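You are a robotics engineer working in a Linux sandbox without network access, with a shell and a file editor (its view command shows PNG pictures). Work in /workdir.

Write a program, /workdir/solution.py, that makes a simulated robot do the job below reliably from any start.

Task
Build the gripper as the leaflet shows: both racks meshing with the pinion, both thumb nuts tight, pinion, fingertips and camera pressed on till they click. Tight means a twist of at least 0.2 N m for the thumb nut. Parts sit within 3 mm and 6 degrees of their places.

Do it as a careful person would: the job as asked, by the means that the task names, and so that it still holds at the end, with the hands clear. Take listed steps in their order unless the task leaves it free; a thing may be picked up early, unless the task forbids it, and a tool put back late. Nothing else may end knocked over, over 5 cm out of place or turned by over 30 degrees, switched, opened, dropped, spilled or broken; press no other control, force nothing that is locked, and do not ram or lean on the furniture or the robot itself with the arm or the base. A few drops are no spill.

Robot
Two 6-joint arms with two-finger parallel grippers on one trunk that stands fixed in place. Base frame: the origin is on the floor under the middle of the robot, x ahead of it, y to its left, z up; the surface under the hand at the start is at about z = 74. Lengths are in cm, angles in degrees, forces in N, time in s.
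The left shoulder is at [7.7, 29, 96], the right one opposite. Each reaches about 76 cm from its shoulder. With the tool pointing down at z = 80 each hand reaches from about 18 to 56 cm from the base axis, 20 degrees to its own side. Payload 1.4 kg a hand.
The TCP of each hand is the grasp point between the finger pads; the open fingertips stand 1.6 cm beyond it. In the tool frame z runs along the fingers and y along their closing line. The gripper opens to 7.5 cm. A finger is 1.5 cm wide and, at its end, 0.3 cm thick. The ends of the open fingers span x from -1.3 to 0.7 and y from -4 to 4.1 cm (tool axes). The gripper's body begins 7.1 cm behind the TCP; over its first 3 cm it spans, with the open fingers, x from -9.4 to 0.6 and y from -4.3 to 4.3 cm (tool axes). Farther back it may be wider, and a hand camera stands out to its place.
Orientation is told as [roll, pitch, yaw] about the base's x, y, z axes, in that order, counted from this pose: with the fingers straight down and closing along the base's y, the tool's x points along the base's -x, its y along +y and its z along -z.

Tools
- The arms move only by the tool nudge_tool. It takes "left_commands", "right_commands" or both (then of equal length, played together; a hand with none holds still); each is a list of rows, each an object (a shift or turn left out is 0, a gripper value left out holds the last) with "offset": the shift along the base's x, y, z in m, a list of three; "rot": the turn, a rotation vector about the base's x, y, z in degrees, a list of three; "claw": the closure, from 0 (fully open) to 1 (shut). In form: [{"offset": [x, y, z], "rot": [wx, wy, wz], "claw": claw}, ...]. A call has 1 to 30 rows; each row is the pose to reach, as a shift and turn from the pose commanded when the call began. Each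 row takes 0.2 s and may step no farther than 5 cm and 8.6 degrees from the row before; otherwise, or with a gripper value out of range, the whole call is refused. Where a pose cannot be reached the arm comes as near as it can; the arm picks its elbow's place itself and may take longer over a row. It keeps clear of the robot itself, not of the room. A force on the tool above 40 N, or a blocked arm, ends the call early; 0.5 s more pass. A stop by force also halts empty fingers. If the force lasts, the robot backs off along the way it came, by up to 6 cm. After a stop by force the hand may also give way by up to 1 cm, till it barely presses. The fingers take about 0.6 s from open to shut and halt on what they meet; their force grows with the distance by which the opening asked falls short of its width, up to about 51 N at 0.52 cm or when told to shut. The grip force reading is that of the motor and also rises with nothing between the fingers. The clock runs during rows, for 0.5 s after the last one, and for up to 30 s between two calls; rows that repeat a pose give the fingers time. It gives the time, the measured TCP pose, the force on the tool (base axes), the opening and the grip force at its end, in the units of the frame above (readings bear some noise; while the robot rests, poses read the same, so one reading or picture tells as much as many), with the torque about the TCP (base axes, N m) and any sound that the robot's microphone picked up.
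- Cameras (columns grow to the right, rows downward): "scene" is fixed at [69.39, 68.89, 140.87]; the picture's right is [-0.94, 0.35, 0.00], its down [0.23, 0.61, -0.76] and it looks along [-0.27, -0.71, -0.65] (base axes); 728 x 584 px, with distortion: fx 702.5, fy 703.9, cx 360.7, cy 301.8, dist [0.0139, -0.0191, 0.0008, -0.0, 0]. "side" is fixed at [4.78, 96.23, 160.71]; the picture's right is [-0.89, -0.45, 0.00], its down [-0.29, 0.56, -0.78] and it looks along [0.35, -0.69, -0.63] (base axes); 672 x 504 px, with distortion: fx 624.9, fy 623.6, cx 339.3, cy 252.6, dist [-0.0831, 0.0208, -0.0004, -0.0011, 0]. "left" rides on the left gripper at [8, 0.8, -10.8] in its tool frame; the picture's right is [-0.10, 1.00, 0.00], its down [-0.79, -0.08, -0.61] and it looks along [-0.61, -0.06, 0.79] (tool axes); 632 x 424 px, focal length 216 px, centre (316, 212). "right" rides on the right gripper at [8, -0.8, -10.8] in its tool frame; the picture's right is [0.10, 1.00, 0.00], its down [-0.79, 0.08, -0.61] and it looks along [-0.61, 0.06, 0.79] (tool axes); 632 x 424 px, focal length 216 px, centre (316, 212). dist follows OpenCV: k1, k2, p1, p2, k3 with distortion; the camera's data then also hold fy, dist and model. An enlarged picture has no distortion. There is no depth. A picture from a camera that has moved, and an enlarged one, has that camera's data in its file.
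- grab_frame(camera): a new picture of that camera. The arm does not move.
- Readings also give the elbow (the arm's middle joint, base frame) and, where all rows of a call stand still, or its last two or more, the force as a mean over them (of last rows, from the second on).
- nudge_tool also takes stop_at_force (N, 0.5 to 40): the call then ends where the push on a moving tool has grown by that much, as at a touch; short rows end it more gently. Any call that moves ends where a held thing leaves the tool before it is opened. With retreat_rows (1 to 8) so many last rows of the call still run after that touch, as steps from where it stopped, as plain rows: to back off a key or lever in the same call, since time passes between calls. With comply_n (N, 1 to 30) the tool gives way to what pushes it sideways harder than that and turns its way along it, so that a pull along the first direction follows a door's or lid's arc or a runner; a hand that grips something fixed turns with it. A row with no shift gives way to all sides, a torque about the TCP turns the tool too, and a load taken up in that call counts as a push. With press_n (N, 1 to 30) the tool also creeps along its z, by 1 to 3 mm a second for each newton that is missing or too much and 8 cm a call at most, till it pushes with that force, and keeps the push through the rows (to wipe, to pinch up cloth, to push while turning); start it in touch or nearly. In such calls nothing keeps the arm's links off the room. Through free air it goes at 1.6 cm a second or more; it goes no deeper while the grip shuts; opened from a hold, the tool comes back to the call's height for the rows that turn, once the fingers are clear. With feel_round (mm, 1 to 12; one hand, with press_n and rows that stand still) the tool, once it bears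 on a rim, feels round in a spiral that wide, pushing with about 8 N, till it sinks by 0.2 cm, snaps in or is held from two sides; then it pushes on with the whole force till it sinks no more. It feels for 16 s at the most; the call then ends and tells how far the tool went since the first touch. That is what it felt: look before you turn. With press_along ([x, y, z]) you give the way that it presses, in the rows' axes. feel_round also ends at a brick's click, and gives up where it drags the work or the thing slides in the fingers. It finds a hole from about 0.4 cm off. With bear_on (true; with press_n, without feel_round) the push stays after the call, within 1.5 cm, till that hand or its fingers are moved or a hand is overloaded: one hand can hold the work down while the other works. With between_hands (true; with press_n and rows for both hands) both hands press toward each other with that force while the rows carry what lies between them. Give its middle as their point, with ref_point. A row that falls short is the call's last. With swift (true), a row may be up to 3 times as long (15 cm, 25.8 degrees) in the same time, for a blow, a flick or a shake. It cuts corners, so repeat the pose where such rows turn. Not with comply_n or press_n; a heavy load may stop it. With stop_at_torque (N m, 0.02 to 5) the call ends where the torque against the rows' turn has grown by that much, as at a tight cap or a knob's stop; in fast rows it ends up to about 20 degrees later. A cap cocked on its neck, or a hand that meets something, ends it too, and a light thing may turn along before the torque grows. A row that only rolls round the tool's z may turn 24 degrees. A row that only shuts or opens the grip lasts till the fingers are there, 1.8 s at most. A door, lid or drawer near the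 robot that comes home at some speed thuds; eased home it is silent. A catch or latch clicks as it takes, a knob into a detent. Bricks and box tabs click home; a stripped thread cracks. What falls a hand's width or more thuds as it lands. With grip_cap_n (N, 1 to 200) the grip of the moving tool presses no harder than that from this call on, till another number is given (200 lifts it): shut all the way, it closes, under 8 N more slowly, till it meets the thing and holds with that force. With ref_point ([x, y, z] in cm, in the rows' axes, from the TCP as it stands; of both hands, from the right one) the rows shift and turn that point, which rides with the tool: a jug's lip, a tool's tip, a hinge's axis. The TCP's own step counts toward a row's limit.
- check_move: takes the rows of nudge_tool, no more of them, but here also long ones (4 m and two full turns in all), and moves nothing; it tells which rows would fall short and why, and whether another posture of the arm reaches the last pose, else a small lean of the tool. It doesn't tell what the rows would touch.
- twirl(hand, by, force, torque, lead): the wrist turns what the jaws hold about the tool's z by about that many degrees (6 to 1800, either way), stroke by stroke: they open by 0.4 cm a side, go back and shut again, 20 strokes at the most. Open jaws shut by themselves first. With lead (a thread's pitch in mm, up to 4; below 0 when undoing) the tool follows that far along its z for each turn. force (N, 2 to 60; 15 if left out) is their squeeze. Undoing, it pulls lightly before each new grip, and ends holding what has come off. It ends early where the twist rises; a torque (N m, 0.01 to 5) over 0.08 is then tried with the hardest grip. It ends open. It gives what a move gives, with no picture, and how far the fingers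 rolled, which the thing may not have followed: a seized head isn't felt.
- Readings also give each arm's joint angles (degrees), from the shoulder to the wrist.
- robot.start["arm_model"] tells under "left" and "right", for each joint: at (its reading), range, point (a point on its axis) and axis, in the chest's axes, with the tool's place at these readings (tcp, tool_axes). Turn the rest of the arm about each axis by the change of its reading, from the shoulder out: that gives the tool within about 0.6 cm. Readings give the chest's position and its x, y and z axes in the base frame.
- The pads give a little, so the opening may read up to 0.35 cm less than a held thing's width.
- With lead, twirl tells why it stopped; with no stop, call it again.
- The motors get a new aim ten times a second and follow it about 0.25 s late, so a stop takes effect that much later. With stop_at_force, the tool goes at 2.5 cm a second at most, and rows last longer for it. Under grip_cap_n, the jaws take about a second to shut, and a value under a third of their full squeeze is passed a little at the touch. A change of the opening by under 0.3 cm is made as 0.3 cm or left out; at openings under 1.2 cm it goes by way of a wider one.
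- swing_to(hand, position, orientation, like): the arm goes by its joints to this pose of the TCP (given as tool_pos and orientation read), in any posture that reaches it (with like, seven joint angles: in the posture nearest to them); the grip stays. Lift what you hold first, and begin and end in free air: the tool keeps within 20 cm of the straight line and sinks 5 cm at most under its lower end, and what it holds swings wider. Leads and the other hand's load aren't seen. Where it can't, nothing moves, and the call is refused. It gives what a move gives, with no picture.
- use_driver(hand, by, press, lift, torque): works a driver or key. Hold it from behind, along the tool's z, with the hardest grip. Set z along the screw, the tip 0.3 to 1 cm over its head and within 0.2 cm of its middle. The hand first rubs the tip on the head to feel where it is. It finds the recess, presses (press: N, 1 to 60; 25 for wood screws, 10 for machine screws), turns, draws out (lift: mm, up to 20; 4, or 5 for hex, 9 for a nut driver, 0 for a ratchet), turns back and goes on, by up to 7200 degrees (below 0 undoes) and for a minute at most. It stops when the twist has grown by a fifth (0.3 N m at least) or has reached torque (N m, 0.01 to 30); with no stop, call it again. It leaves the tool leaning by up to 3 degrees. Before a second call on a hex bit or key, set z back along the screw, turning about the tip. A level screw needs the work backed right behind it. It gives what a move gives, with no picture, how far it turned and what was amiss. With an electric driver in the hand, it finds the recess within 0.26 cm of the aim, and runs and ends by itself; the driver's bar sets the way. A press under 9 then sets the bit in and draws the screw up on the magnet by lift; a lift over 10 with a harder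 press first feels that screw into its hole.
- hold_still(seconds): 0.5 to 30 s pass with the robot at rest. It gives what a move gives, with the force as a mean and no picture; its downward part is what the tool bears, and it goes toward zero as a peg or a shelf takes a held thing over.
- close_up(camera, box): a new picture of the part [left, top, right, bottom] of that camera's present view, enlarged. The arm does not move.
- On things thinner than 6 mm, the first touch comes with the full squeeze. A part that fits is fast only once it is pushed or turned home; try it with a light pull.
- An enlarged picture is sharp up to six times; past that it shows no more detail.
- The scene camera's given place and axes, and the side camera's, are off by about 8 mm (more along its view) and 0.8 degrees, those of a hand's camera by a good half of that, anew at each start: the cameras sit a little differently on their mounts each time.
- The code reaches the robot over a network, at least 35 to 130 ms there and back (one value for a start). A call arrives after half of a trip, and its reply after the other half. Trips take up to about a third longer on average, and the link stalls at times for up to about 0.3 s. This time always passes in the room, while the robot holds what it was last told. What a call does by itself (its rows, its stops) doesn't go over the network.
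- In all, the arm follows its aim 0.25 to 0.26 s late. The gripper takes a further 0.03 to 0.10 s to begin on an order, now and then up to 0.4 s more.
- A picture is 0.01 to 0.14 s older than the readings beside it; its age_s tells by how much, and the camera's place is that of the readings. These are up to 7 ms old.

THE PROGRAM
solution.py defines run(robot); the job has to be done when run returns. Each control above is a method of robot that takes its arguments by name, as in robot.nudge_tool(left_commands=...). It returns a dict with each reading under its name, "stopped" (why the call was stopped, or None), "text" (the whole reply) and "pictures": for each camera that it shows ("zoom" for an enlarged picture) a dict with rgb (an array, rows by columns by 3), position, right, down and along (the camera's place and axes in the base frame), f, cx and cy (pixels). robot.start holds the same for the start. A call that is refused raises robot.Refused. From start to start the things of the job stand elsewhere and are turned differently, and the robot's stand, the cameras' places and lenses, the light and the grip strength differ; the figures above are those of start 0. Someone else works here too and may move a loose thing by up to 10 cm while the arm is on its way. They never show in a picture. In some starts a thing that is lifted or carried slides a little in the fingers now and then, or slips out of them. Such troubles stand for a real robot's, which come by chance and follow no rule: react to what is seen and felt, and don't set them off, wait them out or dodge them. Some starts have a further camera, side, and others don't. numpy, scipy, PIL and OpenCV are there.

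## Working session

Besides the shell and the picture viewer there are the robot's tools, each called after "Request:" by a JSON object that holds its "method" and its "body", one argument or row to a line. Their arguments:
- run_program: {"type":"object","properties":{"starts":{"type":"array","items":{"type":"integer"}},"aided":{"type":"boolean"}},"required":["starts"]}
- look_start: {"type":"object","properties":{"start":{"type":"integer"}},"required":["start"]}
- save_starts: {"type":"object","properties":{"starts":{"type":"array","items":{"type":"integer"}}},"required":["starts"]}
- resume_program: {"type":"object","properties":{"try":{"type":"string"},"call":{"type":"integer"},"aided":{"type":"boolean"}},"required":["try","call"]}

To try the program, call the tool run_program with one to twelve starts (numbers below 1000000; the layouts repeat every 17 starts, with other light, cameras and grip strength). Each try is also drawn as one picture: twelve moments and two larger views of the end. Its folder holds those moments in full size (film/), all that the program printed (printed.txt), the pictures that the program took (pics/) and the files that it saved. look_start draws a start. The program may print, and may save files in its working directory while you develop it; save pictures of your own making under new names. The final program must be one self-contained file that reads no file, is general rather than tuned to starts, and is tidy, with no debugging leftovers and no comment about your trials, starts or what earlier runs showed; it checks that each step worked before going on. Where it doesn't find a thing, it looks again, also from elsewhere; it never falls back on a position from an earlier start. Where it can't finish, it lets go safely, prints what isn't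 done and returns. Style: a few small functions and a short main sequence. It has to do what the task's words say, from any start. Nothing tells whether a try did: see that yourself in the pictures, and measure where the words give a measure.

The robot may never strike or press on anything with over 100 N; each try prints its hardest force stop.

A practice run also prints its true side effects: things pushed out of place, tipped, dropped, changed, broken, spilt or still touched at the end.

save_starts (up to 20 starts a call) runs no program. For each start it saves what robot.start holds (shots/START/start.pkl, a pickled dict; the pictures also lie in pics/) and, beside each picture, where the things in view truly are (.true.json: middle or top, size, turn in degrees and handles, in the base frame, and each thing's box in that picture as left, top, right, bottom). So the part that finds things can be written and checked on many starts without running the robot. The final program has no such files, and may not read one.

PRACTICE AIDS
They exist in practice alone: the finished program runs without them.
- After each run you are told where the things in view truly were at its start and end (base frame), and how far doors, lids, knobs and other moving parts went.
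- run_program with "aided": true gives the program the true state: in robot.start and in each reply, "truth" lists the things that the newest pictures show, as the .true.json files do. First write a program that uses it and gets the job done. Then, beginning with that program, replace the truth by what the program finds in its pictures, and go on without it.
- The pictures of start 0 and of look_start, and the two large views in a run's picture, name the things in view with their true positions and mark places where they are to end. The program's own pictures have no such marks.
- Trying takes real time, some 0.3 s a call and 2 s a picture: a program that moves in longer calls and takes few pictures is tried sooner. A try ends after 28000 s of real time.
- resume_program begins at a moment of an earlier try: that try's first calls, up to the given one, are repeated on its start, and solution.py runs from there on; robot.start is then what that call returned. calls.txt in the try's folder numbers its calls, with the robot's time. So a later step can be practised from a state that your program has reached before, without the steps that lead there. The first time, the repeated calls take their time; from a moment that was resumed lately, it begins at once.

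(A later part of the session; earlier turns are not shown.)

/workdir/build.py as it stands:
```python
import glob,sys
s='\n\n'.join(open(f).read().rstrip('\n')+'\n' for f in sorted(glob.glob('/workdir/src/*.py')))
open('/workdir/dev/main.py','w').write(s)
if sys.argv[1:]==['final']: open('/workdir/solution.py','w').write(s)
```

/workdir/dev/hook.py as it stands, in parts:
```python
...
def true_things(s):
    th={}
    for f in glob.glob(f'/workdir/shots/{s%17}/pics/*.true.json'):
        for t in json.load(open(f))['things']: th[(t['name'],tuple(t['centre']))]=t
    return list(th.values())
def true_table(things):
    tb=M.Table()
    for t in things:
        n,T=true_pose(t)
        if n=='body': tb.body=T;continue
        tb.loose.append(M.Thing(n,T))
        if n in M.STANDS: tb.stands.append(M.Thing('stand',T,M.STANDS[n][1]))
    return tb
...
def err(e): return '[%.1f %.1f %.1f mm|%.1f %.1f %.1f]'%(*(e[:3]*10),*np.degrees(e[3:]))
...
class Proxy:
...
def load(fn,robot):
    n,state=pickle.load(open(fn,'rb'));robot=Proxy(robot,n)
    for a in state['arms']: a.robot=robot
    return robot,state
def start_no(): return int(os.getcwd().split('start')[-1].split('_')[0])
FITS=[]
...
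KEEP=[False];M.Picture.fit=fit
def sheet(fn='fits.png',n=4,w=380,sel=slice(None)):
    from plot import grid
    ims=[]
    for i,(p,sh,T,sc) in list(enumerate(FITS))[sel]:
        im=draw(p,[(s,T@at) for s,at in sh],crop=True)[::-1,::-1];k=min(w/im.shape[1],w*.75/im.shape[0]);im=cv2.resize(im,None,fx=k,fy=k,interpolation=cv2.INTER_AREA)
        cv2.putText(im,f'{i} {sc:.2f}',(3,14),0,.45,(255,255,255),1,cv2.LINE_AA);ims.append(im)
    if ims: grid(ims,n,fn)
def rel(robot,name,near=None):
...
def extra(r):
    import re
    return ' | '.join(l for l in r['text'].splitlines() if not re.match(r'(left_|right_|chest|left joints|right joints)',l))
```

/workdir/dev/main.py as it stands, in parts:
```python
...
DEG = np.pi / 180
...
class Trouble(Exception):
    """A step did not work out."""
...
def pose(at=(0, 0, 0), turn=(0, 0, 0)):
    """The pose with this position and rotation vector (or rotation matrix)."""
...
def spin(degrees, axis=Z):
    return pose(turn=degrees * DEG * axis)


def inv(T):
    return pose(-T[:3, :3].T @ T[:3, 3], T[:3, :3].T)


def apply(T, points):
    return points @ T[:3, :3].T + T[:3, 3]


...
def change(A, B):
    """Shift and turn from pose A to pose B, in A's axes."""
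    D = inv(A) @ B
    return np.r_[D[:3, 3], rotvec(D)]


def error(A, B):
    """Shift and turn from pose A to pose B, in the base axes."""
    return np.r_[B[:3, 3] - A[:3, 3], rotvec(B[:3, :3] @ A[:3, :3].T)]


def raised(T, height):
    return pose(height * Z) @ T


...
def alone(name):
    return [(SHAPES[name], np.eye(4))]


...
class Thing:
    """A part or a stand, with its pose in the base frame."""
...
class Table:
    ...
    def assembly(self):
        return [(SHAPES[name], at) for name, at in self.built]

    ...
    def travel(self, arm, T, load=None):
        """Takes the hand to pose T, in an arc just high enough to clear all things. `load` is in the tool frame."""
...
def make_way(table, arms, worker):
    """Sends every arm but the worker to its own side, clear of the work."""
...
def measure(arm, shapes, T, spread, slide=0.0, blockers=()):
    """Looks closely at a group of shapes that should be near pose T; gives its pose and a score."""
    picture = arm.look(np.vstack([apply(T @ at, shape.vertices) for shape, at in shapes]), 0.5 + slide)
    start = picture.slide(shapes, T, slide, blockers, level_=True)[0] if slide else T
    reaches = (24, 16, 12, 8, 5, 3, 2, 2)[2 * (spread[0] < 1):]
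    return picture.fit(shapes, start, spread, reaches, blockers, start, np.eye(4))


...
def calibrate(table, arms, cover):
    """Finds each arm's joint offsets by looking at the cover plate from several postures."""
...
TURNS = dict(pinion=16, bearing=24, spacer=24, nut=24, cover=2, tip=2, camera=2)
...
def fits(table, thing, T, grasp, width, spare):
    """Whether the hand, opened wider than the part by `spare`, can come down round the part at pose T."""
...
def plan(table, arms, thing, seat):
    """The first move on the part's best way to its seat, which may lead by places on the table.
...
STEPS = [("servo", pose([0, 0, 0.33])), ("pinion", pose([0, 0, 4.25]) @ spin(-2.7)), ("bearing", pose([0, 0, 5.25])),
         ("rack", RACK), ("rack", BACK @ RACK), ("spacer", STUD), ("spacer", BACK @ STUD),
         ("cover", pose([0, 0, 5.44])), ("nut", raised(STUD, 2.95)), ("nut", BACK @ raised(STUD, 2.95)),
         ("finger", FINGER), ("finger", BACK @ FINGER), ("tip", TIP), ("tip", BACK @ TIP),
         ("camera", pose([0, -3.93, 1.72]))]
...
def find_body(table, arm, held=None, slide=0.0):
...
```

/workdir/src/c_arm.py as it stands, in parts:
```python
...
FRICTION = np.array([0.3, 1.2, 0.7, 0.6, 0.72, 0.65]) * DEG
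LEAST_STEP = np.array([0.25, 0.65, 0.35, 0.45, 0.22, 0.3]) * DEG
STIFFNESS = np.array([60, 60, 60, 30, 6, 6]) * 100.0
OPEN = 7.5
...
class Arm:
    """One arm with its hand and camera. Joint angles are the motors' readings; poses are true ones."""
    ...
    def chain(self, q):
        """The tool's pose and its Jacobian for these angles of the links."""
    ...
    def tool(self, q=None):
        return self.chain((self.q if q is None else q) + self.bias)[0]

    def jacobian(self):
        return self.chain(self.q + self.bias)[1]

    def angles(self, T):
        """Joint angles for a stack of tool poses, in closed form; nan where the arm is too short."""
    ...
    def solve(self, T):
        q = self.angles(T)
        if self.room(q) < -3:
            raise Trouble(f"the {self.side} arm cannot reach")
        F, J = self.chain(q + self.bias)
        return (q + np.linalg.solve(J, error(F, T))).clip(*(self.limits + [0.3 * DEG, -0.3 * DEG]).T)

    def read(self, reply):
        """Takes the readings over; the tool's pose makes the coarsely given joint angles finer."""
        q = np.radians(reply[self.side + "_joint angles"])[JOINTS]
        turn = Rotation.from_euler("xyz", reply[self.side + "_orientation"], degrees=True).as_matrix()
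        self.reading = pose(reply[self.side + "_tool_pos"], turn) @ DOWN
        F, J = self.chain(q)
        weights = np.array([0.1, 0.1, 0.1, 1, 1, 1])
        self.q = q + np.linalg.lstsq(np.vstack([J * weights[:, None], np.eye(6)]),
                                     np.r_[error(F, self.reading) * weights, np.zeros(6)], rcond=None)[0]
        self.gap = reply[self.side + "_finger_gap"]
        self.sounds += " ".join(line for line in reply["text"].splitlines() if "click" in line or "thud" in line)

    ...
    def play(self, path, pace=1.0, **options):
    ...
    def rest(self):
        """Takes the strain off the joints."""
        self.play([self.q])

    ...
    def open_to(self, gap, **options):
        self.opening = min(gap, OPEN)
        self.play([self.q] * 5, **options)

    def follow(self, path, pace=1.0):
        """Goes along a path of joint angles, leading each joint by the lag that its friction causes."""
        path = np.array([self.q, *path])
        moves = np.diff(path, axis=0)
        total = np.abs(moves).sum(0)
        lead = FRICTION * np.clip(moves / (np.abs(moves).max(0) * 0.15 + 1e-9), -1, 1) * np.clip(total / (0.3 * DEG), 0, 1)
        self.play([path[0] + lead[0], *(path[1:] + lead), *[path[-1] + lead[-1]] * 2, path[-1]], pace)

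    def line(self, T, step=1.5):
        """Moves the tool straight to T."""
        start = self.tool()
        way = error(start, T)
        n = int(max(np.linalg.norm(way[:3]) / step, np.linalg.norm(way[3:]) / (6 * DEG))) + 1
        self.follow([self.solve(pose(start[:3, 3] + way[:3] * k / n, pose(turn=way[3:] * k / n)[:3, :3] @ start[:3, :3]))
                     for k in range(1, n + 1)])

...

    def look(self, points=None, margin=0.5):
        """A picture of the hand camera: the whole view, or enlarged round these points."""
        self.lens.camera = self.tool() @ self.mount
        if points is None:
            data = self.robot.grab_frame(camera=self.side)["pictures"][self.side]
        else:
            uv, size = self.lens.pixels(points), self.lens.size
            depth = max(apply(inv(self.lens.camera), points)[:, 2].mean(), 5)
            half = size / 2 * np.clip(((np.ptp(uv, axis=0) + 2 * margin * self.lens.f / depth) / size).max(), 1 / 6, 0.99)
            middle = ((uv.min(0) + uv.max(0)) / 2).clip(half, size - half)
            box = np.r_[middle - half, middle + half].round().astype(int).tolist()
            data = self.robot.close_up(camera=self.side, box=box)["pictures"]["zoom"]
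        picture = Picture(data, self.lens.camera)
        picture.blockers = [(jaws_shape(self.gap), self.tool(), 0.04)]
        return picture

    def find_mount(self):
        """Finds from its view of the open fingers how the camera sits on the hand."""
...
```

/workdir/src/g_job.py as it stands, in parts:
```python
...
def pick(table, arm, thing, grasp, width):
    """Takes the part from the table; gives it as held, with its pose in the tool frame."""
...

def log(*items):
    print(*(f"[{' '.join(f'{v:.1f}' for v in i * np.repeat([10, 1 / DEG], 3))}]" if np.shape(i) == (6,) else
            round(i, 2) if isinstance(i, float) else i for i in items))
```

View /workdir/m.png

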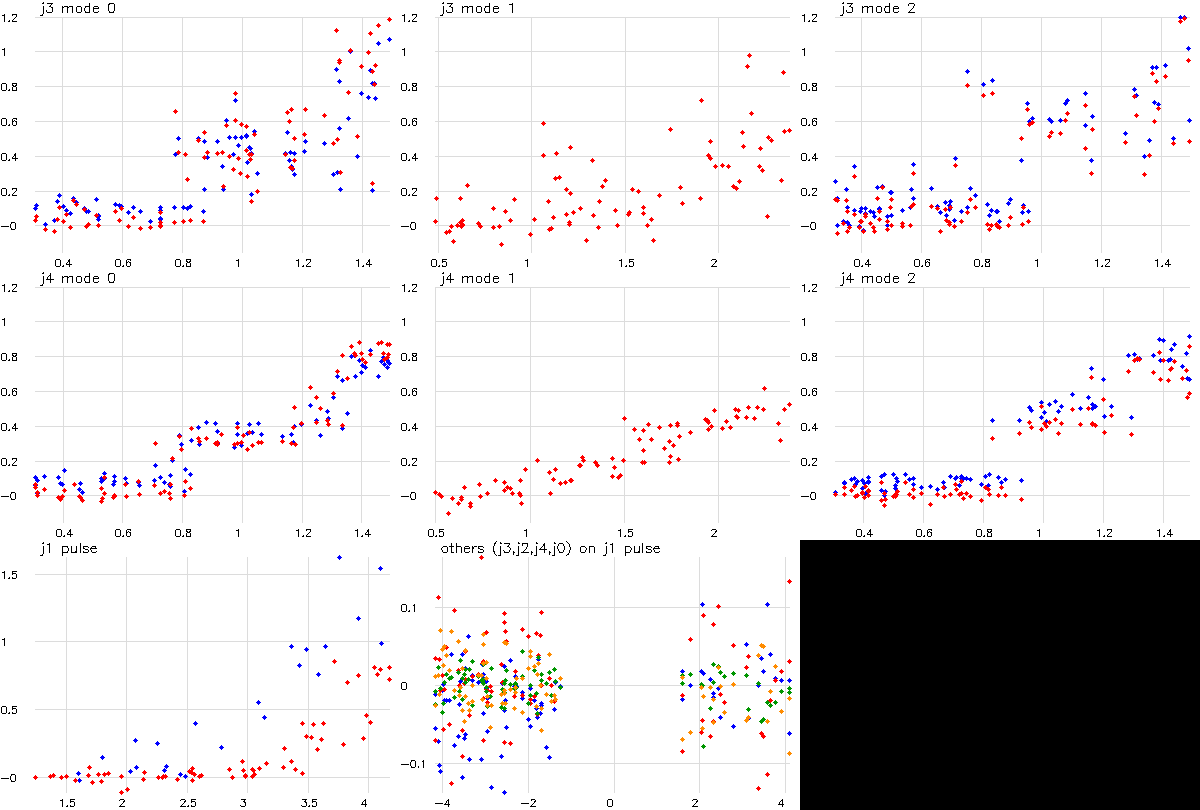

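```bash
cd /workdir && python3 - <<'E'
s=open('src/c_arm.py').read()
b=s.index('    def look(')
s=s[:b]+'''    def pulse(self, step):
        """Turns joints by less than their friction lets them follow, with one short kick."""
        kick = np.sign(step) * (KICK + np.abs(step) / KICK_YIELD)
        self.play([self.q + np.where(np.abs(step) > 0.03 * DEG, kick, 0), self.q + step])

    def miss(self, part, target, round_):
        """What the shoulder (joint 1) and the wrist's joints lack to bring the held part to the target."""
        at = self.tool() @ part
        J = self.jacobian()
        J[:3] += np.cross(J[3:].T, at[:3, 3] - self.tool()[:3, 3]).T
        rows, joints = ([0, 1, 2], [1, 3, 4]) if round_ else ([0, 1, 2, 5], [1, 3, 4, 5])
        step = np.zeros(6)
        step[joints] = np.linalg.solve(J[np.ix_(rows, joints)], error(at, target)[rows])
        return step, error(at, target) - J[:, 1] * step[1]

    def trim(self, part, target, round_, tolerance=0.035):
        """Sets the wrist so that the shoulder alone will bring the held part to the target."""
        for tries in range(12):
            step, miss = self.miss(part, target, round_)
            if np.abs(miss[:2]).max() < tolerance + 0.003 * tries and (round_ or abs(miss[5]) < 0.35 * DEG):
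                break
            step[1] = 0
            self.pulse(step.clip(-0.8 * DEG, 0.8 * DEG))
        return tries

    def dip(self, depth):
        """Lowers the tool (or raises it) with the shoulder alone, so that the other joints stay stuck."""
        step = np.eye(6)[1] * -depth / self.jacobian()[2, 1]
        lead = np.sign(step) * FRICTION * 1.15
        self.play([self.q + lead + step * s for s in (0, 0.4, 0.7, 1, 1)] + [self.q + step])

'''+s[b:]
s=s.replace("STIFFNESS =","KICK, KICK_YIELD = np.array([0.5, 2.8, 1.2, 1.05, 0.7, 0.7]) * DEG, np.array([0.35, 0.5, 0.35, 0.4, 0.33, 0.33])\nSTIFFNESS =")
open('src/c_arm.py','w').write(s)
E
cat >> dev/hook.py <<'E'
def window(robot,tb,arm,held,at,rim,n=14,spread=.09,round_=False,gap=.35,seed=0):
    "pecks at random offsets; prints the offset in the seat's axes and how deep it went"
    rng=np.random.default_rng(seed);out=[]
    for i in range(n):
        off=M.pose([*(rng.uniform(-spread,spread,2)*(i>0)),0])
        tgt=lambda:M.raised(tb.body@at@off,rim)
        step,miss=arm.miss(held.T,tgt(),round_);h=(arm.tool()@held.T)[2,3]-tgt()[2,3]
        e=M.error(arm.tool()@held.T,tgt())
        if np.abs(miss[:2]).max()>.35 or np.linalg.norm(e[3:5])>.03 or h<.12 or h>1.0:
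            arm.line(M.raised(tgt()@M.inv(held.T),1.3));J=arm.jacobian()[:3,1]
            arm.line(M.pose(J/J[2]*gap)@tgt()@M.inv(held.T));print('  re-approach',err(arm.miss(held.T,tgt(),round_)[1]))
        M.find_body(tb,arm,held)
        k=arm.trim(held.T,tgt(),round_);R=(tb.body@at)[:3,:3]
        step,miss=arm.miss(held.T,M.raised(tb.body@at,rim),round_);h=(arm.tool()@held.T)[2,3]-tgt()[2,3];q0=arm.q
        arm.dip(h+.5);e=M.error(arm.tool()@held.T,M.raised(tb.body@at,rim));dq=np.degrees(arm.q-q0)
        print(i,'trims',k,'off %5.2f %5.2f mm yaw %.1f h %.1f -> sunk %.1f at %.1f %.1f'%(*(-10*R.T@miss[:3])[:2],-np.degrees(miss[5]),h*10,e[2]*10,*(-10*R.T@e[:3])[:2]),dq.round(1),extra(robot.last)[9:])
        if e[2]>.15: arm.line(M.raised(tb.body@at@M.inv(held.T),rim+gap+.1))
        else: arm.dip(-(e[2]+gap))
E
cat > solution.py <<'E'
import sys; sys.path.insert(0,'/workdir/dev')
from hook import *
from main import *
def run(robot):
    robot,S=load('/workdir/runs/017_start7/hover.pkl',robot);t0=time.time();arms,tb,held=S['arms'],S['table'],S['held'];KEEP[0]=True
    arm=arms[S['side']=='right'];name,at=STEPS[0];M.log=lambda *a:None
    window(robot,tb,arm,held,at,3.14-.33,16)
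    print(rel(robot,name),time.time()-t0)
E
python3 build.py
```

```text
(no output)
```

Request:
{"method": "resume_program", "body": {
  "try": "017_start7",
  "call": 61,
  "aided": true
}}

```text
start 7: the program ran to its end; ended at 298 s after 138 calls; force stops 0; side effects: grip servo is still touched; picture: runs/019_start7/film.png
truly, at the start (base frame, cm): gripper body middle [39.0, 20.5, 77.8], turned 119.0 degrees; servo middle [28.2, 40.9, 76.2], turned 92.0 degrees; ball bearing middle [27.2, 31.7, 75.5], turned -65.0 degrees; cover plate middle [36.2, 6.9, 75.7], turned -2.0 degrees; gear rack middle [46.7, 39.1, 76.4], turned 62.0 degrees; black spacer middle [38.5, 45.3, 75.1], turned -174.0 degrees; gripper finger middle [54.9, 15.6, 77.0], turned -87.0 degrees; gear rack middle [56.4, 37.1, 76.4], turned -87.0 degrees; black spacer middle [49.8, 23.1, 75.1], turned -166.0 degrees; gripper finger middle [57.1, -8.0, 77.0], turned -55.0 degrees; brass pinion middle [40.1, 53.4, 74.9], turned 79.0 degrees; thumb nut middle [23.3, 23.2, 74.6], turned -121.0 degrees; rubber fingertip middle [39.9, -11.5, 74.7], turned -160.0 degrees; thumb nut middle [21.5, 18.0, 74.6], turned 17.0 degrees; rubber fingertip middle [31.5, -7.1, 74.7], turned -28.0 degrees; wrist camera middle [46.1, 31.9, 74.8], turned 101.0 degrees
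truly, at the end (base frame, cm): gripper body middle [39.0, 20.5, 77.8], turned 119.0 degrees; servo middle [37.6, 21.0, 79.7], turned 119.0 degrees; ball bearing middle [27.2, 31.7, 75.5], turned -65.0 degrees; cover plate middle [36.2, 6.9, 75.7], turned -2.0 degrees; gear rack middle [46.7, 39.1, 76.4], turned 62.0 degrees; black spacer middle [38.5, 45.3, 75.1], turned -174.0 degrees; gripper finger middle [54.9, 15.6, 77.0], turned -87.0 degrees; gear rack middle [56.4, 37.1, 76.4], turned -87.0 degrees; black spacer middle [49.8, 23.1, 75.1], turned -166.0 degrees; gripper finger middle [57.1, -8.0, 77.0], turned -55.0 degrees; brass pinion middle [40.1, 53.4, 74.9], turned 79.0 degrees; thumb nut middle [23.3, 23.2, 74.6], turned -121.0 degrees; rubber fingertip middle [39.9, -11.5, 74.7], turned -160.0 degrees; thumb nut middle [21.5, 18.0, 74.6], turned 17.0 degrees; rubber fingertip middle [31.5, -7.1, 74.7], turned -28.0 degrees; wrist camera middle [46.1, 31.9, 74.8], turned 101.0 degrees
  re-approach [0.8 0.4 0.0 mm|-0.0 -0.6 -0.2]
0 trims 6 off  0.08 -0.31 mm yaw 0.0 h -0.5 -> sunk 6.5 at 0.7 0.7 [-0.   1.1 -0.  -0.5 -0.1 -0. ] 
1 trims 4 off -0.97 -0.33 mm yaw 0.0 h 2.1 -> sunk 8.2 at -0.4 0.2 [-0.1  1.8  0.  -0.8 -0.1  0. ] 
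2 trims 7 off  0.08  0.51 mm yaw 0.0 h 2.8 -> sunk 7.4 at 0.3 1.7 [ 0.1  1.8  0.  -0.7 -0.1 -0. ] 
  re-approach [-0.4 0.9 0.1 mm|-0.2 -0.4 0.3]
3 trims 9 off  0.26 -0.20 mm yaw 0.1 h -0.1 -> sunk 6.9 at -0.2 0.9 [ 0.   1.2 -0.  -0.7 -0.2 -0. ] 
4 trims 11 off  0.61  1.49 mm yaw -0.0 h 3.6 -> sunk 8.7 at 0.7 1.4 [-0.1  2.1 -0.  -1.  -0.1 -0. ] 
  re-approach [0.5 0.2 0.0 mm|-0.2 -0.5 0.1]
5 trims 4 off  0.17 -0.74 mm yaw 0.1 h 1.4 -> sunk 2.2 at 0.7 -0.3 [-0.1  0.6  0.  -0.1 -0.1 -0. ] 
  re-approach [-1.1 1.0 0.2 mm|-0.1 -0.3 0.3]
6 trims 11 off -0.37 -1.60 mm yaw -0.0 h 1.6 -> sunk 2.3 at 0.2 0.4 [ 0.1  0.7 -0.   0.1 -0.1  0. ] 
7 trims 8 off  0.09 -0.28 mm yaw -0.0 h 1.0 -> sunk 2.8 at 0.6 0.6 [ 0.   0.7 -0.  -0.1 -0.1 -0. ] 
8 trims 2 off  0.26  0.02 mm yaw 0.0 h 2.1 -> sunk 7.4 at 0.3 0.6 [-0.   1.7 -0.1 -0.7 -0.1  0. ] 
  re-approach [-1.3 -1.3 -0.1 mm|-0.1 -0.4 -0.1]
9 trims 1 off -0.46 -0.04 mm yaw 0.1 h 0.2 -> sunk 8.2 at -0.2 1.2 [ 0.1  1.5 -0.  -0.7  0.   0.1] 
10 trims 2 off -0.61 -0.39 mm yaw 0.1 h 0.9 -> sunk 6.1 at 1.3 0.3 [-0.1  1.3 -0.  -0.3  0.1  0. ] 
11 trims 2 off  0.36  0.55 mm yaw -0.0 h 1.2 -> sunk 9.2 at 0.7 1.2 [ 0.   1.8 -0.  -0.9  0.   0. ] 
12 trims 2 off  0.23 -0.19 mm yaw 0.1 h 1.4 -> sunk 5.0 at 1.3 0.9 [-0.   1.1 -0.  -0.3 -0.1 -0. ] 
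13 trims 1 off  0.58  0.57 mm yaw 0.0 h 5.4 -> sunk 6.3 at 0.9 0.7 [-0.1  2.   0.1 -0.7 -0.1 -0. ] 
  re-approach [-0.3 -0.5 -0.1 mm|-0.1 -0.5 -0.0]
14 trims 2 off  0.22  0.17 mm yaw 0.0 h 1.1 -> sunk 7.9 at 1.2 0.4 [-0.   1.6  0.  -0.8  0.1 -0.1] 
15 trims 4 off  0.12 -0.52 mm yaw -0.0 h 3.4 -> sunk 8.4 at 1.0 0.6 [-0.   2.1  0.  -0.7 -0.1 -0. ] 
(1.12 0.03 foot 3.4 top 7.9 yaw 0 tilt 1) body [39.0, 20.5, 77.8] 119.0 186.04788041114807
```

```bash
cd /workdir && python3 - <<'E'
s=open('src/c_arm.py').read()
b=s.index('    def look(')
s=s[:b]+'''    def press(self, point, force):
        """Pushes straight down on a point with this force, by loading each joint with its share; then lets up."""
        J = self.jacobian()
        load = -force * (J[2] + np.cross(J[3:].T, point - self.tool()[:3, 3])[:, 2]) / STIFFNESS
        load += FRICTION * np.clip(load / FRICTION, -1, 1) * [0, 1, 0.5, 0, 0, 0]
        self.play([self.q + load * s for s in (0.25, 0.5, 0.75, 1, 1, 1)])
        log("press", force, (self.angles(self.aim) + self.bias - self.q) / DEG * 1.0, self.reply[self.side + "_wrist_force"], self.reply[self.side + "_torque"], self.sounds)
        self.rest()

'''+s[b:]
s=s.replace('''        self.gap = reply[self.side + "_finger_gap"]\n''','''        self.gap, self.reply = reply[self.side + "_finger_gap"], reply\n''')
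s=s.replace("self.play([self.q] * 5, **options)","self.play([self.q] * 2, **options)")
s=s.replace("*[path[-1] + lead[-1]] * 2, path[-1]]","path[-1] + lead[-1], path[-1]]")
open('src/c_arm.py','w').write(s)
s=open('src/g_job.py').read()
a=s.index('def log(')
s=s[:a]+'''def let_go(table, arm, held, width):
    """Opens the hand as far as there is room, and rises clear of the part; gives the part as it was left."""
    thing = Thing(held.name, arm.tool() @ held.T)
    spare = next((spare for spare in (1.8, 1.2) if fits(table, thing, thing.T, inv(held.T), width, spare)), 0.7)
    arm.open_to(width + spare)
    top = apply(thing.T, thing.shape.vertices)[:, 2].max() - apply(arm.tool(), 1.55 * Z)[2]
    arm.line(raised(arm.tool(), top + 2.5))
    return thing


def put_down(table, arm, held, width, goal):
    table.travel(arm, raised(goal @ inv(held.T), 2.5), held)
    arm.line(raised(goal @ inv(held.T), -0.1))
    log("put", error(arm.tool() @ held.T, goal))
    table.loose.append(let_go(table, arm, held, width))
    return table.loose[-1]


# How far above its seat a part meets what guides it.
ENTRY = dict(servo=2.8, pinion=0.48, bearing=0.8, rack=0.82, spacer=4.36, cover=2.06, nut=1.41, finger=1.31, tip=2.0, camera=1.1)
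CLICKS = ("pinion", "tip", "camera")


def enter(table, arm, held, at):
    """Starts the held part into its guide; `at` is its seat in the body's frame."""
    round_ = TURNS.get(held.name) == 24
    for attempt in range(6):
        mouth = raised(table.body @ at, ENTRY[held.name])
        miss, gap = arm.miss(held.T, mouth, round_)[1], (arm.tool() @ held.T)[2, 3] - mouth[2, 3]
        if attempt == 0 or np.abs(miss[:2]).max() > 0.35 or np.linalg.norm(miss[3:5]) > 2 * DEG:
            arc = arm.chain(arm.solve(mouth @ inv(held.T)) + arm.bias)[1][:3, 1]
            if gap < 1:
                arm.line(raised(mouth, 1.4) @ inv(held.T))
            arm.line(pose(arc / arc[2] * 0.45) @ mouth @ inv(held.T))
        find_body(table, arm, held)
        mouth = raised(table.body @ at, ENTRY[held.name])
        tries = arm.trim(held.T, mouth, round_, 0.045)
        miss, gap = arm.miss(held.T, mouth, round_)[1], (arm.tool() @ held.T)[2, 3] - mouth[2, 3]
        arm.dip(gap + 0.55)
        sunk = mouth[2, 3] - (arm.tool() @ held.T)[2, 3]
        log("enter", tries, miss, "gap", gap, "sunk", sunk, error(arm.tool() @ held.T, mouth), arm.sounds)
        if sunk > min(0.3, 0.4 * ENTRY[held.name]):
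            return
        arm.dip(-sunk - 0.45)
    raise Trouble(f"the {held.name} does not go in")


def fit_in(table, arm, held, width, goal):
    """Brings the held part to its seat and leaves it there."""
    at = inv(table.body) @ goal
    if TURNS.get(held.name) == 24:
        held.T = held.T @ spin(0)
    table.travel(arm, raised(goal @ inv(held.T), ENTRY[held.name] + 2.5), held)
    find_body(table, arm, held, 1.5)
    checkpoint("hover", arm=arm.side, held=held, width=width, at=at)
    seat(table, arm, held, width, at)


def seat(table, arm, held, width, at):
    arm.sounds = ""
    enter(table, arm, held, at)
    checkpoint("entered", arm=arm.side, held=held, width=width, at=at)
    if (arm.tool() @ held.T)[2, 3] - (table.body @ at)[2, 3] > 0.25:
        arm.line(raised(table.body @ at, -0.1) @ inv(held.T), 0.7)
    log("down", error(arm.tool() @ held.T, table.body @ at))
    for force in (12, 20, 28) if held.name in CLICKS else ():
        if "click" not in arm.sounds:
            arm.press((arm.tool() @ held.T)[:3, 3], force)
            log("pressed", error(arm.tool() @ held.T, table.body @ at))
    let_go(table, arm, held, width)
    table.built.append((held.name, at))
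    find_body(table, arm)
    T, score = measure(arm, alone(held.name), table.body @ at, [0.2, 0.2, 0.2, 0.03, 0.03, 0.1],
                       blockers=[(shape, table.body @ T, 0.0) for shape, T in table.assembly()[:-1]])
    log("seated", score, change(at, inv(table.body) @ T))


def build_in(table, arms, name, at):
    thing = min((thing for thing in table.loose if thing.name == name), key=lambda thing: np.linalg.norm(thing.middle - table.body[:3, 3]))
    while True:
        arm, thing.T, grasp, width, goal, last = plan(table, arms, thing, table.body @ at)
        log("==", name, arm.side, last, plan.info[1], "lean", np.arccos(-(thing.T @ grasp)[2, 2]) / DEG, np.arccos(-(goal @ grasp)[2, 2]) / DEG)
        make_way(table, arms, arm)
        held = pick(table, arm, thing, grasp, width)
        if last:
            return fit_in(table, arm, held, width, goal)
        thing = put_down(table, arm, held, width, goal)


def checkpoint(*a, **k):
    pass


'''+s[a:]
s=s.replace("    if TURNS.get(held.name) == 24:\n        held.T = held.T @ spin(0)\n","")
open('src/g_job.py','w').write(s)
E
cat >> dev/hook.py <<'E'
class Session:
    "state of a development run, with checkpoints"
    def __init__(s,robot,fn=None):
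        s.t0=time.time();KEEP[0]=True
        if fn: s.robot,S=load('/workdir/runs/'+fn,robot);s.__dict__.update(S)
        else:
            s.robot=robot=Proxy(robot);s.arms=[M.Arm(robot,h) for h in('left','right')];s.table=tb=true_table(true_things(start_no()));s.step=0;s.extra={}
            [a.find_mount() for a in s.arms]
            cover=[t for t in tb.loose if t.name=='cover'][0];T0=cover.T
            M.calibrate(tb,s.arms,cover);D=cover.T@M.inv(T0)
            for t in tb.loose+tb.stands:
                if t is not cover: t.T=D@t.T
            tb.body=D@tb.body;FITS.clear()
        M.checkpoint=s.checkpoint
    def checkpoint(s,tag,**k):
        for a in s.arms: a.robot=None;a.reply=None
        pickle.dump((s.robot.n,dict(arms=s.arms,table=s.table,step=s.step,extra=k)),open(f'{s.step}{tag}_{s.robot.n}.pkl','wb'))
        for a in s.arms: a.robot=s.robot
    def arm(s): return s.arms[s.extra['arm']=='right']
    def steps(s,end):
        try:
            if s.extra:
                e=s.extra;M.seat(s.table,s.arm(),e['held'],e['width'],e['at']);print('TRUE',rel(s.robot,e['held'].name));s.step+=1
            while s.step<end:
                s.checkpoint('begin');name,at=M.STEPS[s.step]
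                M.build_in(s.table,s.arms,name,at);print('TRUE',rel(s.robot,name),'real %.0f'%(time.time()-s.t0));s.step+=1
            s.checkpoint('begin')
        except M.Trouble as e: print('TROUBLE',e,rel(s.robot,M.STEPS[s.step][0]))
        finally: sheet(n=6,w=250)
E
cat > solution.py <<'E'
import sys; sys.path.insert(0,'/workdir/dev')
from hook import *
def run(robot):
    s=Session(robot);s.steps(5)
E
python3 build.py
```

```text
(no output)
```

Request:
{"method": "run_program", "body": {
  "starts": [7],
  "aided": true
}}

```text
start 7: the program ran to its end; ended at 316 s after 189 calls; force stops 0; side effects: none; picture: runs/020_start7/film.png
truly, at the start (base frame, cm): gripper body middle [39.0, 20.5, 77.8], turned 119.0 degrees; servo middle [28.2, 40.9, 76.2], turned 92.0 degrees; ball bearing middle [27.2, 31.7, 75.5], turned -65.0 degrees; cover plate middle [36.2, 6.9, 75.7], turned -2.0 degrees; gear rack middle [46.7, 39.1, 76.4], turned 62.0 degrees; black spacer middle [38.5, 45.3, 75.1], turned -174.0 degrees; gripper finger middle [54.9, 15.6, 77.0], turned -87.0 degrees; gear rack middle [56.4, 37.1, 76.4], turned -87.0 degrees; black spacer middle [49.8, 23.1, 75.1], turned -166.0 degrees; gripper finger middle [57.1, -8.0, 77.0], turned -55.0 degrees; brass pinion middle [40.1, 53.4, 74.9], turned 79.0 degrees; thumb nut middle [23.3, 23.2, 74.6], turned -121.0 degrees; rubber fingertip middle [39.9, -11.5, 74.7], turned -160.0 degrees; thumb nut middle [21.5, 18.0, 74.6], turned 17.0 degrees; rubber fingertip middle [31.5, -7.1, 74.7], turned -28.0 degrees; wrist camera middle [46.1, 31.9, 74.8], turned 101.0 degrees
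truly, at the end (base frame, cm): gripper body middle [39.0, 20.5, 77.8], turned 119.0 degrees; servo middle [37.7, 21.0, 76.7], turned 119.0 degrees; ball bearing middle [38.2, 20.1, 79.7], turned -114.0 degrees; cover plate middle [36.2, 6.9, 75.7], turned -2.0 degrees; gear rack middle [39.7, 20.8, 79.1], turned -60.0 degrees; black spacer middle [38.5, 45.3, 75.1], turned -174.0 degrees; gripper finger middle [54.9, 15.6, 77.0], turned -87.0 degrees; gear rack middle [36.8, 19.0, 79.1], turned 119.0 degrees; black spacer middle [49.8, 23.1, 75.1], turned -166.0 degrees; gripper finger middle [57.1, -8.0, 77.0], turned -55.0 degrees; brass pinion middle [38.2, 20.1, 79.3], turned -109.0 degrees; thumb nut middle [23.3, 23.2, 74.6], turned -121.0 degrees; rubber fingertip middle [39.9, -11.5, 74.7], turned -160.0 degrees; thumb nut middle [21.5, 18.0, 74.6], turned 17.0 degrees; rubber fingertip middle [31.5, -7.1, 74.7], turned -28.0 degrees; wrist camera middle [46.1, 31.9, 74.8], turned 101.0 degrees
 [0.08, -0.27, -0.01] 
pressed [1.0 0.6 3.1 0.2 -1.9 0.1]
press 28 [0.0 83.1 48.9 -29.0 -598.8 -20.2] [-1.2, 0.4, 33.3] [0.07, -0.54, -0.01] 
pressed [1.6 0.6 3.8 0.2 -2.1 0.1]
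body 0.69 [0.0 1.3 -0.2 0.1 0.0 0.1]
seated 0.65 [0.9 -0.0 -1.4 0.1 0.3 0.3]
TRUE (0.04 -0.06 foot 4.4 top 6.2 yaw 133 tilt 0) body [39.0, 20.5, 77.8] 119.0 real 137
== bearing left True 1 lean 0.0 0.64
pick bearing 0.67 [-2.3 2.5 -0.9 -0.0 -0.0 0.0]
pick bearing 0.64 [-0.2 0.6 0.4 -0.1 -0.1 0.0]
arrive [3.5 -0.8 1.4 -0.1 -1.1 -0.1]
settled [-1.2 0.0 -0.3 -0.1 0.2 0.1]
gap 2.07 2.2
held 0.55 [1.2 -0.0 -0.0 -0.7 0.2 0.0]
body 0.71 [0.3 -1.2 0.0 -0.1 -0.0 -0.2]
body 0.67 [-0.3 -0.3 0.1 -0.2 0.0 0.0]
enter 10 [0.1 -0.0 0.0 -0.3 -0.7 -0.6] gap 0.41 sunk 0.64 [1.1 -0.5 6.4 -0.6 -1.3 -0.5] 
down [1.1 -0.5 -1.6 -0.6 -1.3 -0.5]
body 0.59 [0.6 1.0 0.6 0.6 -1.1 0.2]
seated 0.69 [-0.1 -0.2 0.8 -0.9 -1.6 -0.6]
TRUE (0.09 0.03 foot 5.4 top 6.1 yaw 121 tilt 0) body [39.0, 20.5, 77.8] 119.0 real 163
== rack left True 1 lean 0.0 1.44
pick rack 0.69 [-3.1 3.7 -2.0 0.1 -0.2 -0.1]
pick rack 0.74 [-0.0 -0.1 -0.5 0.1 0.4 -0.0]
arrive [2.7 1.1 0.3 0.1 -0.4 0.1]
settled [1.3 1.1 -0.2 0.1 -0.2 0.1]
gap 0.7 0.81
held 0.76 [0.1 0.2 -0.0 0.2 -0.0 -0.1]
body 0.75 [-0.9 -0.0 -1.2 -0.0 0.9 -0.1]
body 0.73 [-0.6 -0.4 0.3 -0.2 0.2 0.1]
enter 5 [0.2 0.5 0.0 0.2 -0.4 -0.1] gap 0.16 sunk 0.77 [0.7 0.1 7.7 -0.2 -0.9 -0.0] 
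down [0.7 0.1 -0.5 -0.2 -0.9 -0.0]
body 0.73 [0.0 0.7 -0.1 0.3 -0.1 -0.0]
seated 0.67 [-0.6 0.5 0.1 0.8 0.5 -0.4]
TRUE (-0.08 -1.71 foot 2.7 top 7.5 yaw -180 tilt 0) body [39.0, 20.5, 77.8] 119.0 real 192
== rack left True 1 lean 10.0 9.03
pick rack 0.76 [-2.2 5.3 -1.3 0.0 -0.1 0.1]
pick rack 0.72 [-0.5 0.8 -0.4 -0.0 -0.0 0.0]
arrive [-1.4 0.2 -3.4 -0.2 0.2 0.0]
settled [0.2 1.0 0.7 -0.1 -0.1 0.0]
gap 0.7 0.81
held 0.67 [-0.6 0.1 -0.8 0.1 0.1 -0.0]
body 0.64 [1.0 -1.4 0.7 -0.5 -0.1 0.0]
body 0.62 [0.1 0.6 -0.1 -0.3 0.2 0.1]
enter 1 [-0.1 -0.2 -0.0 -0.8 -0.7 -0.1] gap 0.38 sunk -0.15 [-0.6 0.7 -1.5 -0.7 -0.6 0.0] 
body 0.58 [0.1 -0.0 0.1 -0.0 0.2 0.1]
enter 0 [0.3 0.1 0.0 -0.8 -0.6 0.0] gap 0.25 sunk -0.13 [0.0 1.2 -1.3 -0.7 -0.5 0.1] 
body 0.58 [-0.8 -0.7 -0.3 -0.1 0.0 -0.1]
enter 0 [0.4 0.3 0.0 -0.9 -0.8 0.0] gap 0.32 sunk 0.7 [-0.8 0.8 7.0 -0.8 -1.1 0.0] 
down [-0.8 0.8 -1.2 -0.8 -1.1 0.0]
body 0.53 [0.9 1.9 0.2 0.4 0.0 0.1]
seated 0.4 [0.7 0.0 -1.7 -0.7 -0.6 -0.3]
TRUE (-0.08 -1.71 foot 2.7 top 7.5 yaw -179 tilt 0) (-0.25 1.70 foot 2.7 top 7.5 yaw 0 tilt 0) body [39.0, 20.5, 77.8] 119.0 real 227
```

```bash
cd /workdir; head -34 runs/020_start7/printed.txt | cut -c1-170; grep -n -i -E 'click|thud|sound|micro' runs/020_start7/replies.txt | head; ls runs/020_start7/*.pkl | xargs -n1 basename | tr '\n' ' '
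```

```text
== servo left True 1 lean 0.0 0.0
pick servo 0.62 [-3.9 4.1 -2.1 0.3 0.2 0.6]
pick servo 0.6 [-0.4 -0.2 -0.4 0.1 0.1 0.2]
arrive [2.4 0.1 2.5 0.3 -0.8 0.1]
settled [-0.7 -0.9 -1.5 -0.1 0.3 -0.1]
gap 1.9 2.0
held 0.52 [-0.1 -0.1 0.9 -0.1 -0.1 -0.0]
body 0.76 [-1.2 2.2 -1.1 0.3 0.2 0.5]
body 0.74 [0.2 -0.8 -0.3 -0.0 -0.1 -0.0]
enter 6 [-0.4 0.0 0.0 0.1 -0.8 -0.1] gap 0.18 sunk 0.66 [1.2 -0.7 6.6 -0.1 -1.5 -0.1] 
down [0.4 0.5 -0.4 0.1 -0.2 0.1]
body 0.69 [-0.5 0.5 0.2 0.1 0.2 -0.0]
seated 0.63 [1.3 0.3 1.1 0.5 -1.3 0.0]
TRUE (1.07 -0.06 foot 0.5 top 4.9 yaw 1 tilt 0) body [39.0, 20.5, 77.8] 119.0 real 98
== pinion left True 1 lean 0.0 0.55
pick pinion 0.66 [-5.9 4.2 -1.8 -0.1 0.1 0.4]
pick pinion 0.66 [-0.9 2.0 -1.3 0.0 0.2 0.2]
arrive [0.5 2.3 -0.5 0.3 -0.3 0.2]
settled [0.4 2.2 -0.7 0.3 -0.2 0.1]
gap 2.55 2.7
held 0.66 [-0.3 -0.1 -0.1 0.3 0.0 -0.0]
body 0.7 [1.3 0.3 0.3 0.0 -0.1 -0.1]
body 0.68 [-0.1 -0.8 -0.1 0.0 -0.2 -0.0]
enter 10 [0.5 -0.1 0.0 0.1 -1.1 0.2] gap 0.19 sunk 0.28 [0.8 -0.8 2.8 0.1 -1.4 0.1] 
down [0.8 -0.8 -2.0 0.1 -1.4 0.1]
press 12 [-0.4 40.8 24.1 2.1 -235.7 -8.3] [-1.0, 0.0, 16.2] [-0.01, -0.1, -0.02] 
pressed [0.9 -0.3 0.6 0.3 -1.6 0.0]
press 20 [-1.2 60.7 38.2 -20.8 -420.6 -12.8] [-1.0, 0.1, 25.2] [0.08, -0.27, -0.01] 
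pressed [1.0 0.6 3.1 0.2 -1.9 0.1]
press 28 [0.0 83.1 48.9 -29.0 -598.8 -20.2] [-1.2, 0.4, 33.3] [0.07, -0.54, -0.01] 
pressed [1.6 0.6 3.8 0.2 -2.1 0.1]
body 0.69 [0.0 1.3 -0.2 0.1 0.0 0.1]
seated 0.65 [0.9 -0.0 -1.4 0.1 0.3 0.3]
TRUE (0.04 -0.06 foot 4.4 top 6.2 yaw 133 tilt 0) body [39.0, 20.5, 77.8] 119.0 real 137
0begin_35.pkl 0entered_62.pkl 0hover_53.pkl 1begin_67.pkl 1entered_96.pkl 1hover_83.pkl 2begin_106.pkl 2entered_130.pkl 2hover_117.pkl 3begin_134.pkl 3entered_158.pkl 3hover_150.pkl 4begin_162.pkl 4entered_185.pkl 4hover_175.pkl 5begin_189.pkl 
```

View /workdir/runs/020_start7/fits.png

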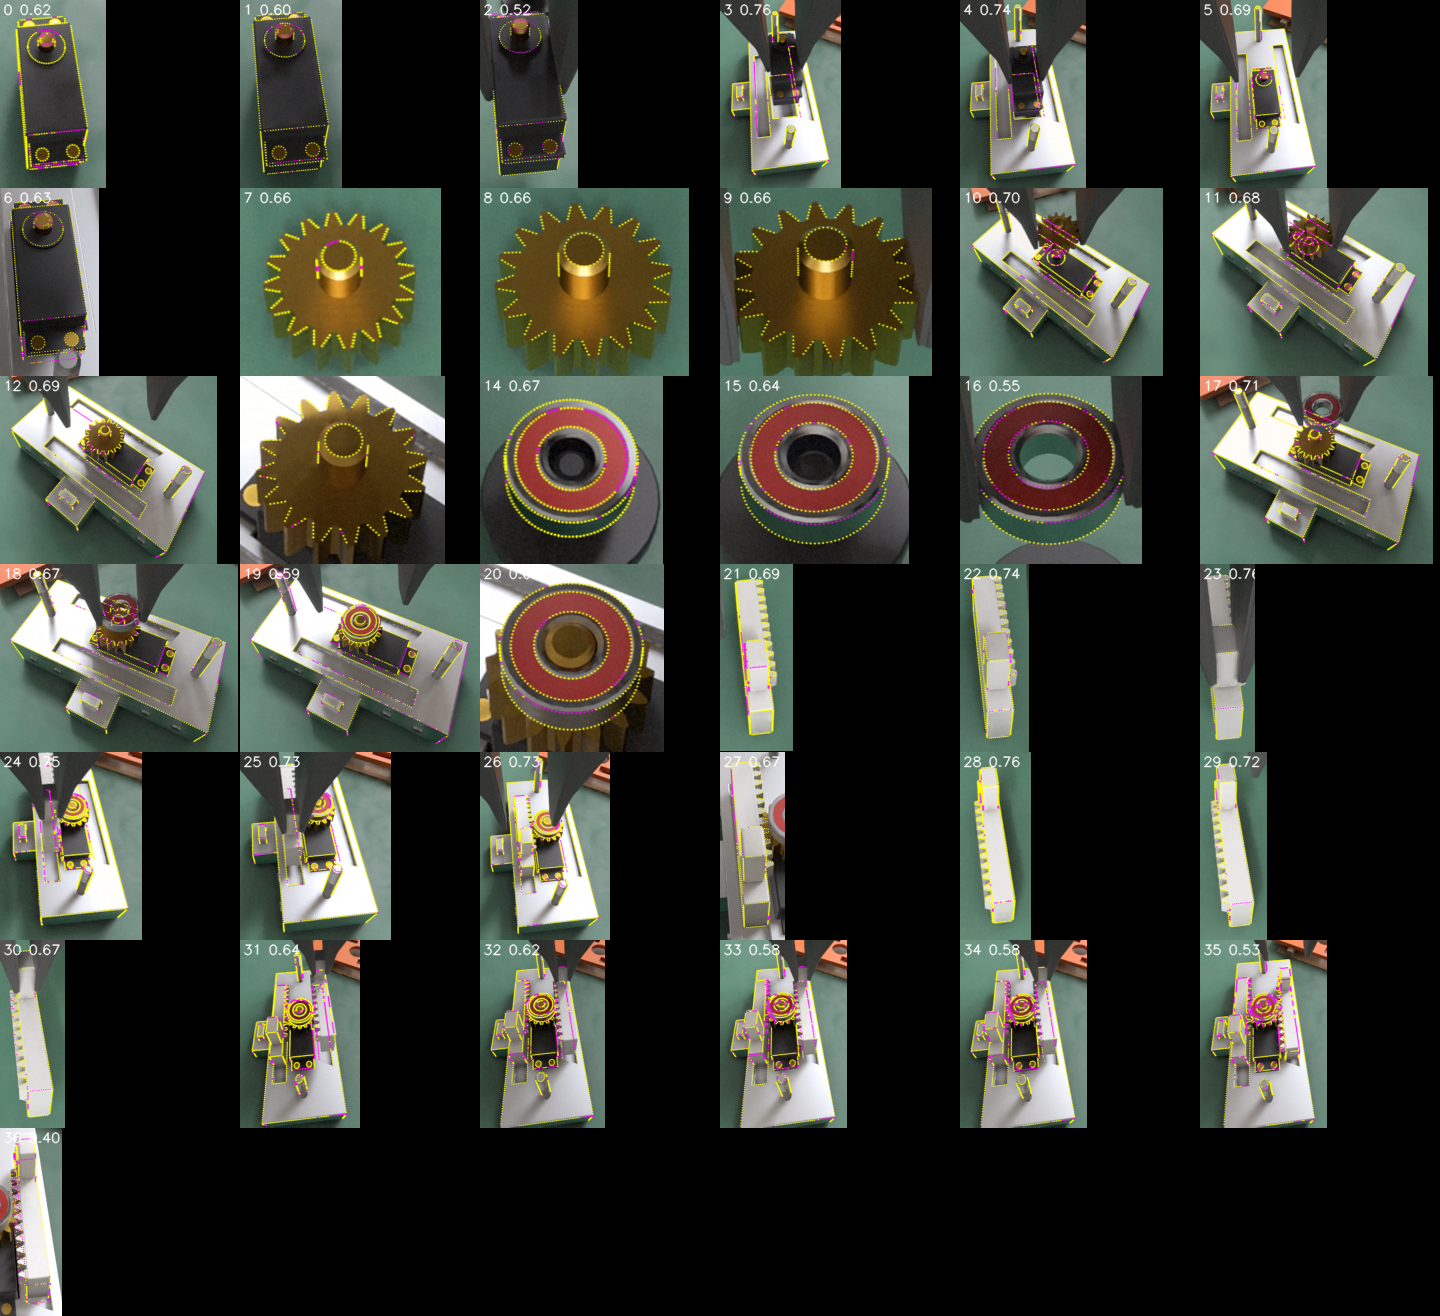

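```bash
cd /workdir && grep -v -E '^(#|t:|left_|right_|chest|left joints|right joints|[0-9.]+ times)' runs/020_start7/replies.txt | cut -c1-250 | sort | uniq -c | head; cat > solution.py <<'E'
import sys; sys.path.insert(0,'/workdir/dev')
from hook import *
from main import *
def run(robot):
    s=Session(robot,'020_start7/1entered_96.pkl');arm=s.arm();e=s.extra;held=e['held'];tb=s.table;robot=s.robot
    def tell(tag):
        r=robot.last;robot.close_up(camera='left',box=[250,150,380,240]);print(tag,err(error(arm.tool()@held.T,tb.body@e['at'])),r['left_wrist_force'],extra(r),[k for k in r if not k.startswith(('left','right'))],rel(robot,'pinion')[:50],rel(robot,'servo')[:45])
    arm.rest();tell('rest')
    for f in(6,12,30):
        J=arm.jacobian();p=(arm.tool()@held.T)[:3,3]
        load=-f*(J[2]+np.cross(J[3:].T,p-arm.tool()[:3,3])[:,2])/STIFFNESS;load+=FRICTION*np.clip(load/FRICTION,-1,1)*[0,1,.5,0,0,0]
        q=arm.q+load;arm.play([arm.q+load*k for k in(.25,.5,.75,1,1,1,1,1)]);r=robot.last
        w=np.r_[r['left_wrist_force'],np.array(r['left_torque'])*100];tau=arm.jacobian().T@w/100
        print('tau',tau,'dq',np.degrees(arm.q-q),'K',tau/(arm.q-q));tell(f);arm.rest();tell('rest')
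    arm.line(raised(arm.tool(),1.5));tell('pull')
E
```

```text
      1 heard: snap
```

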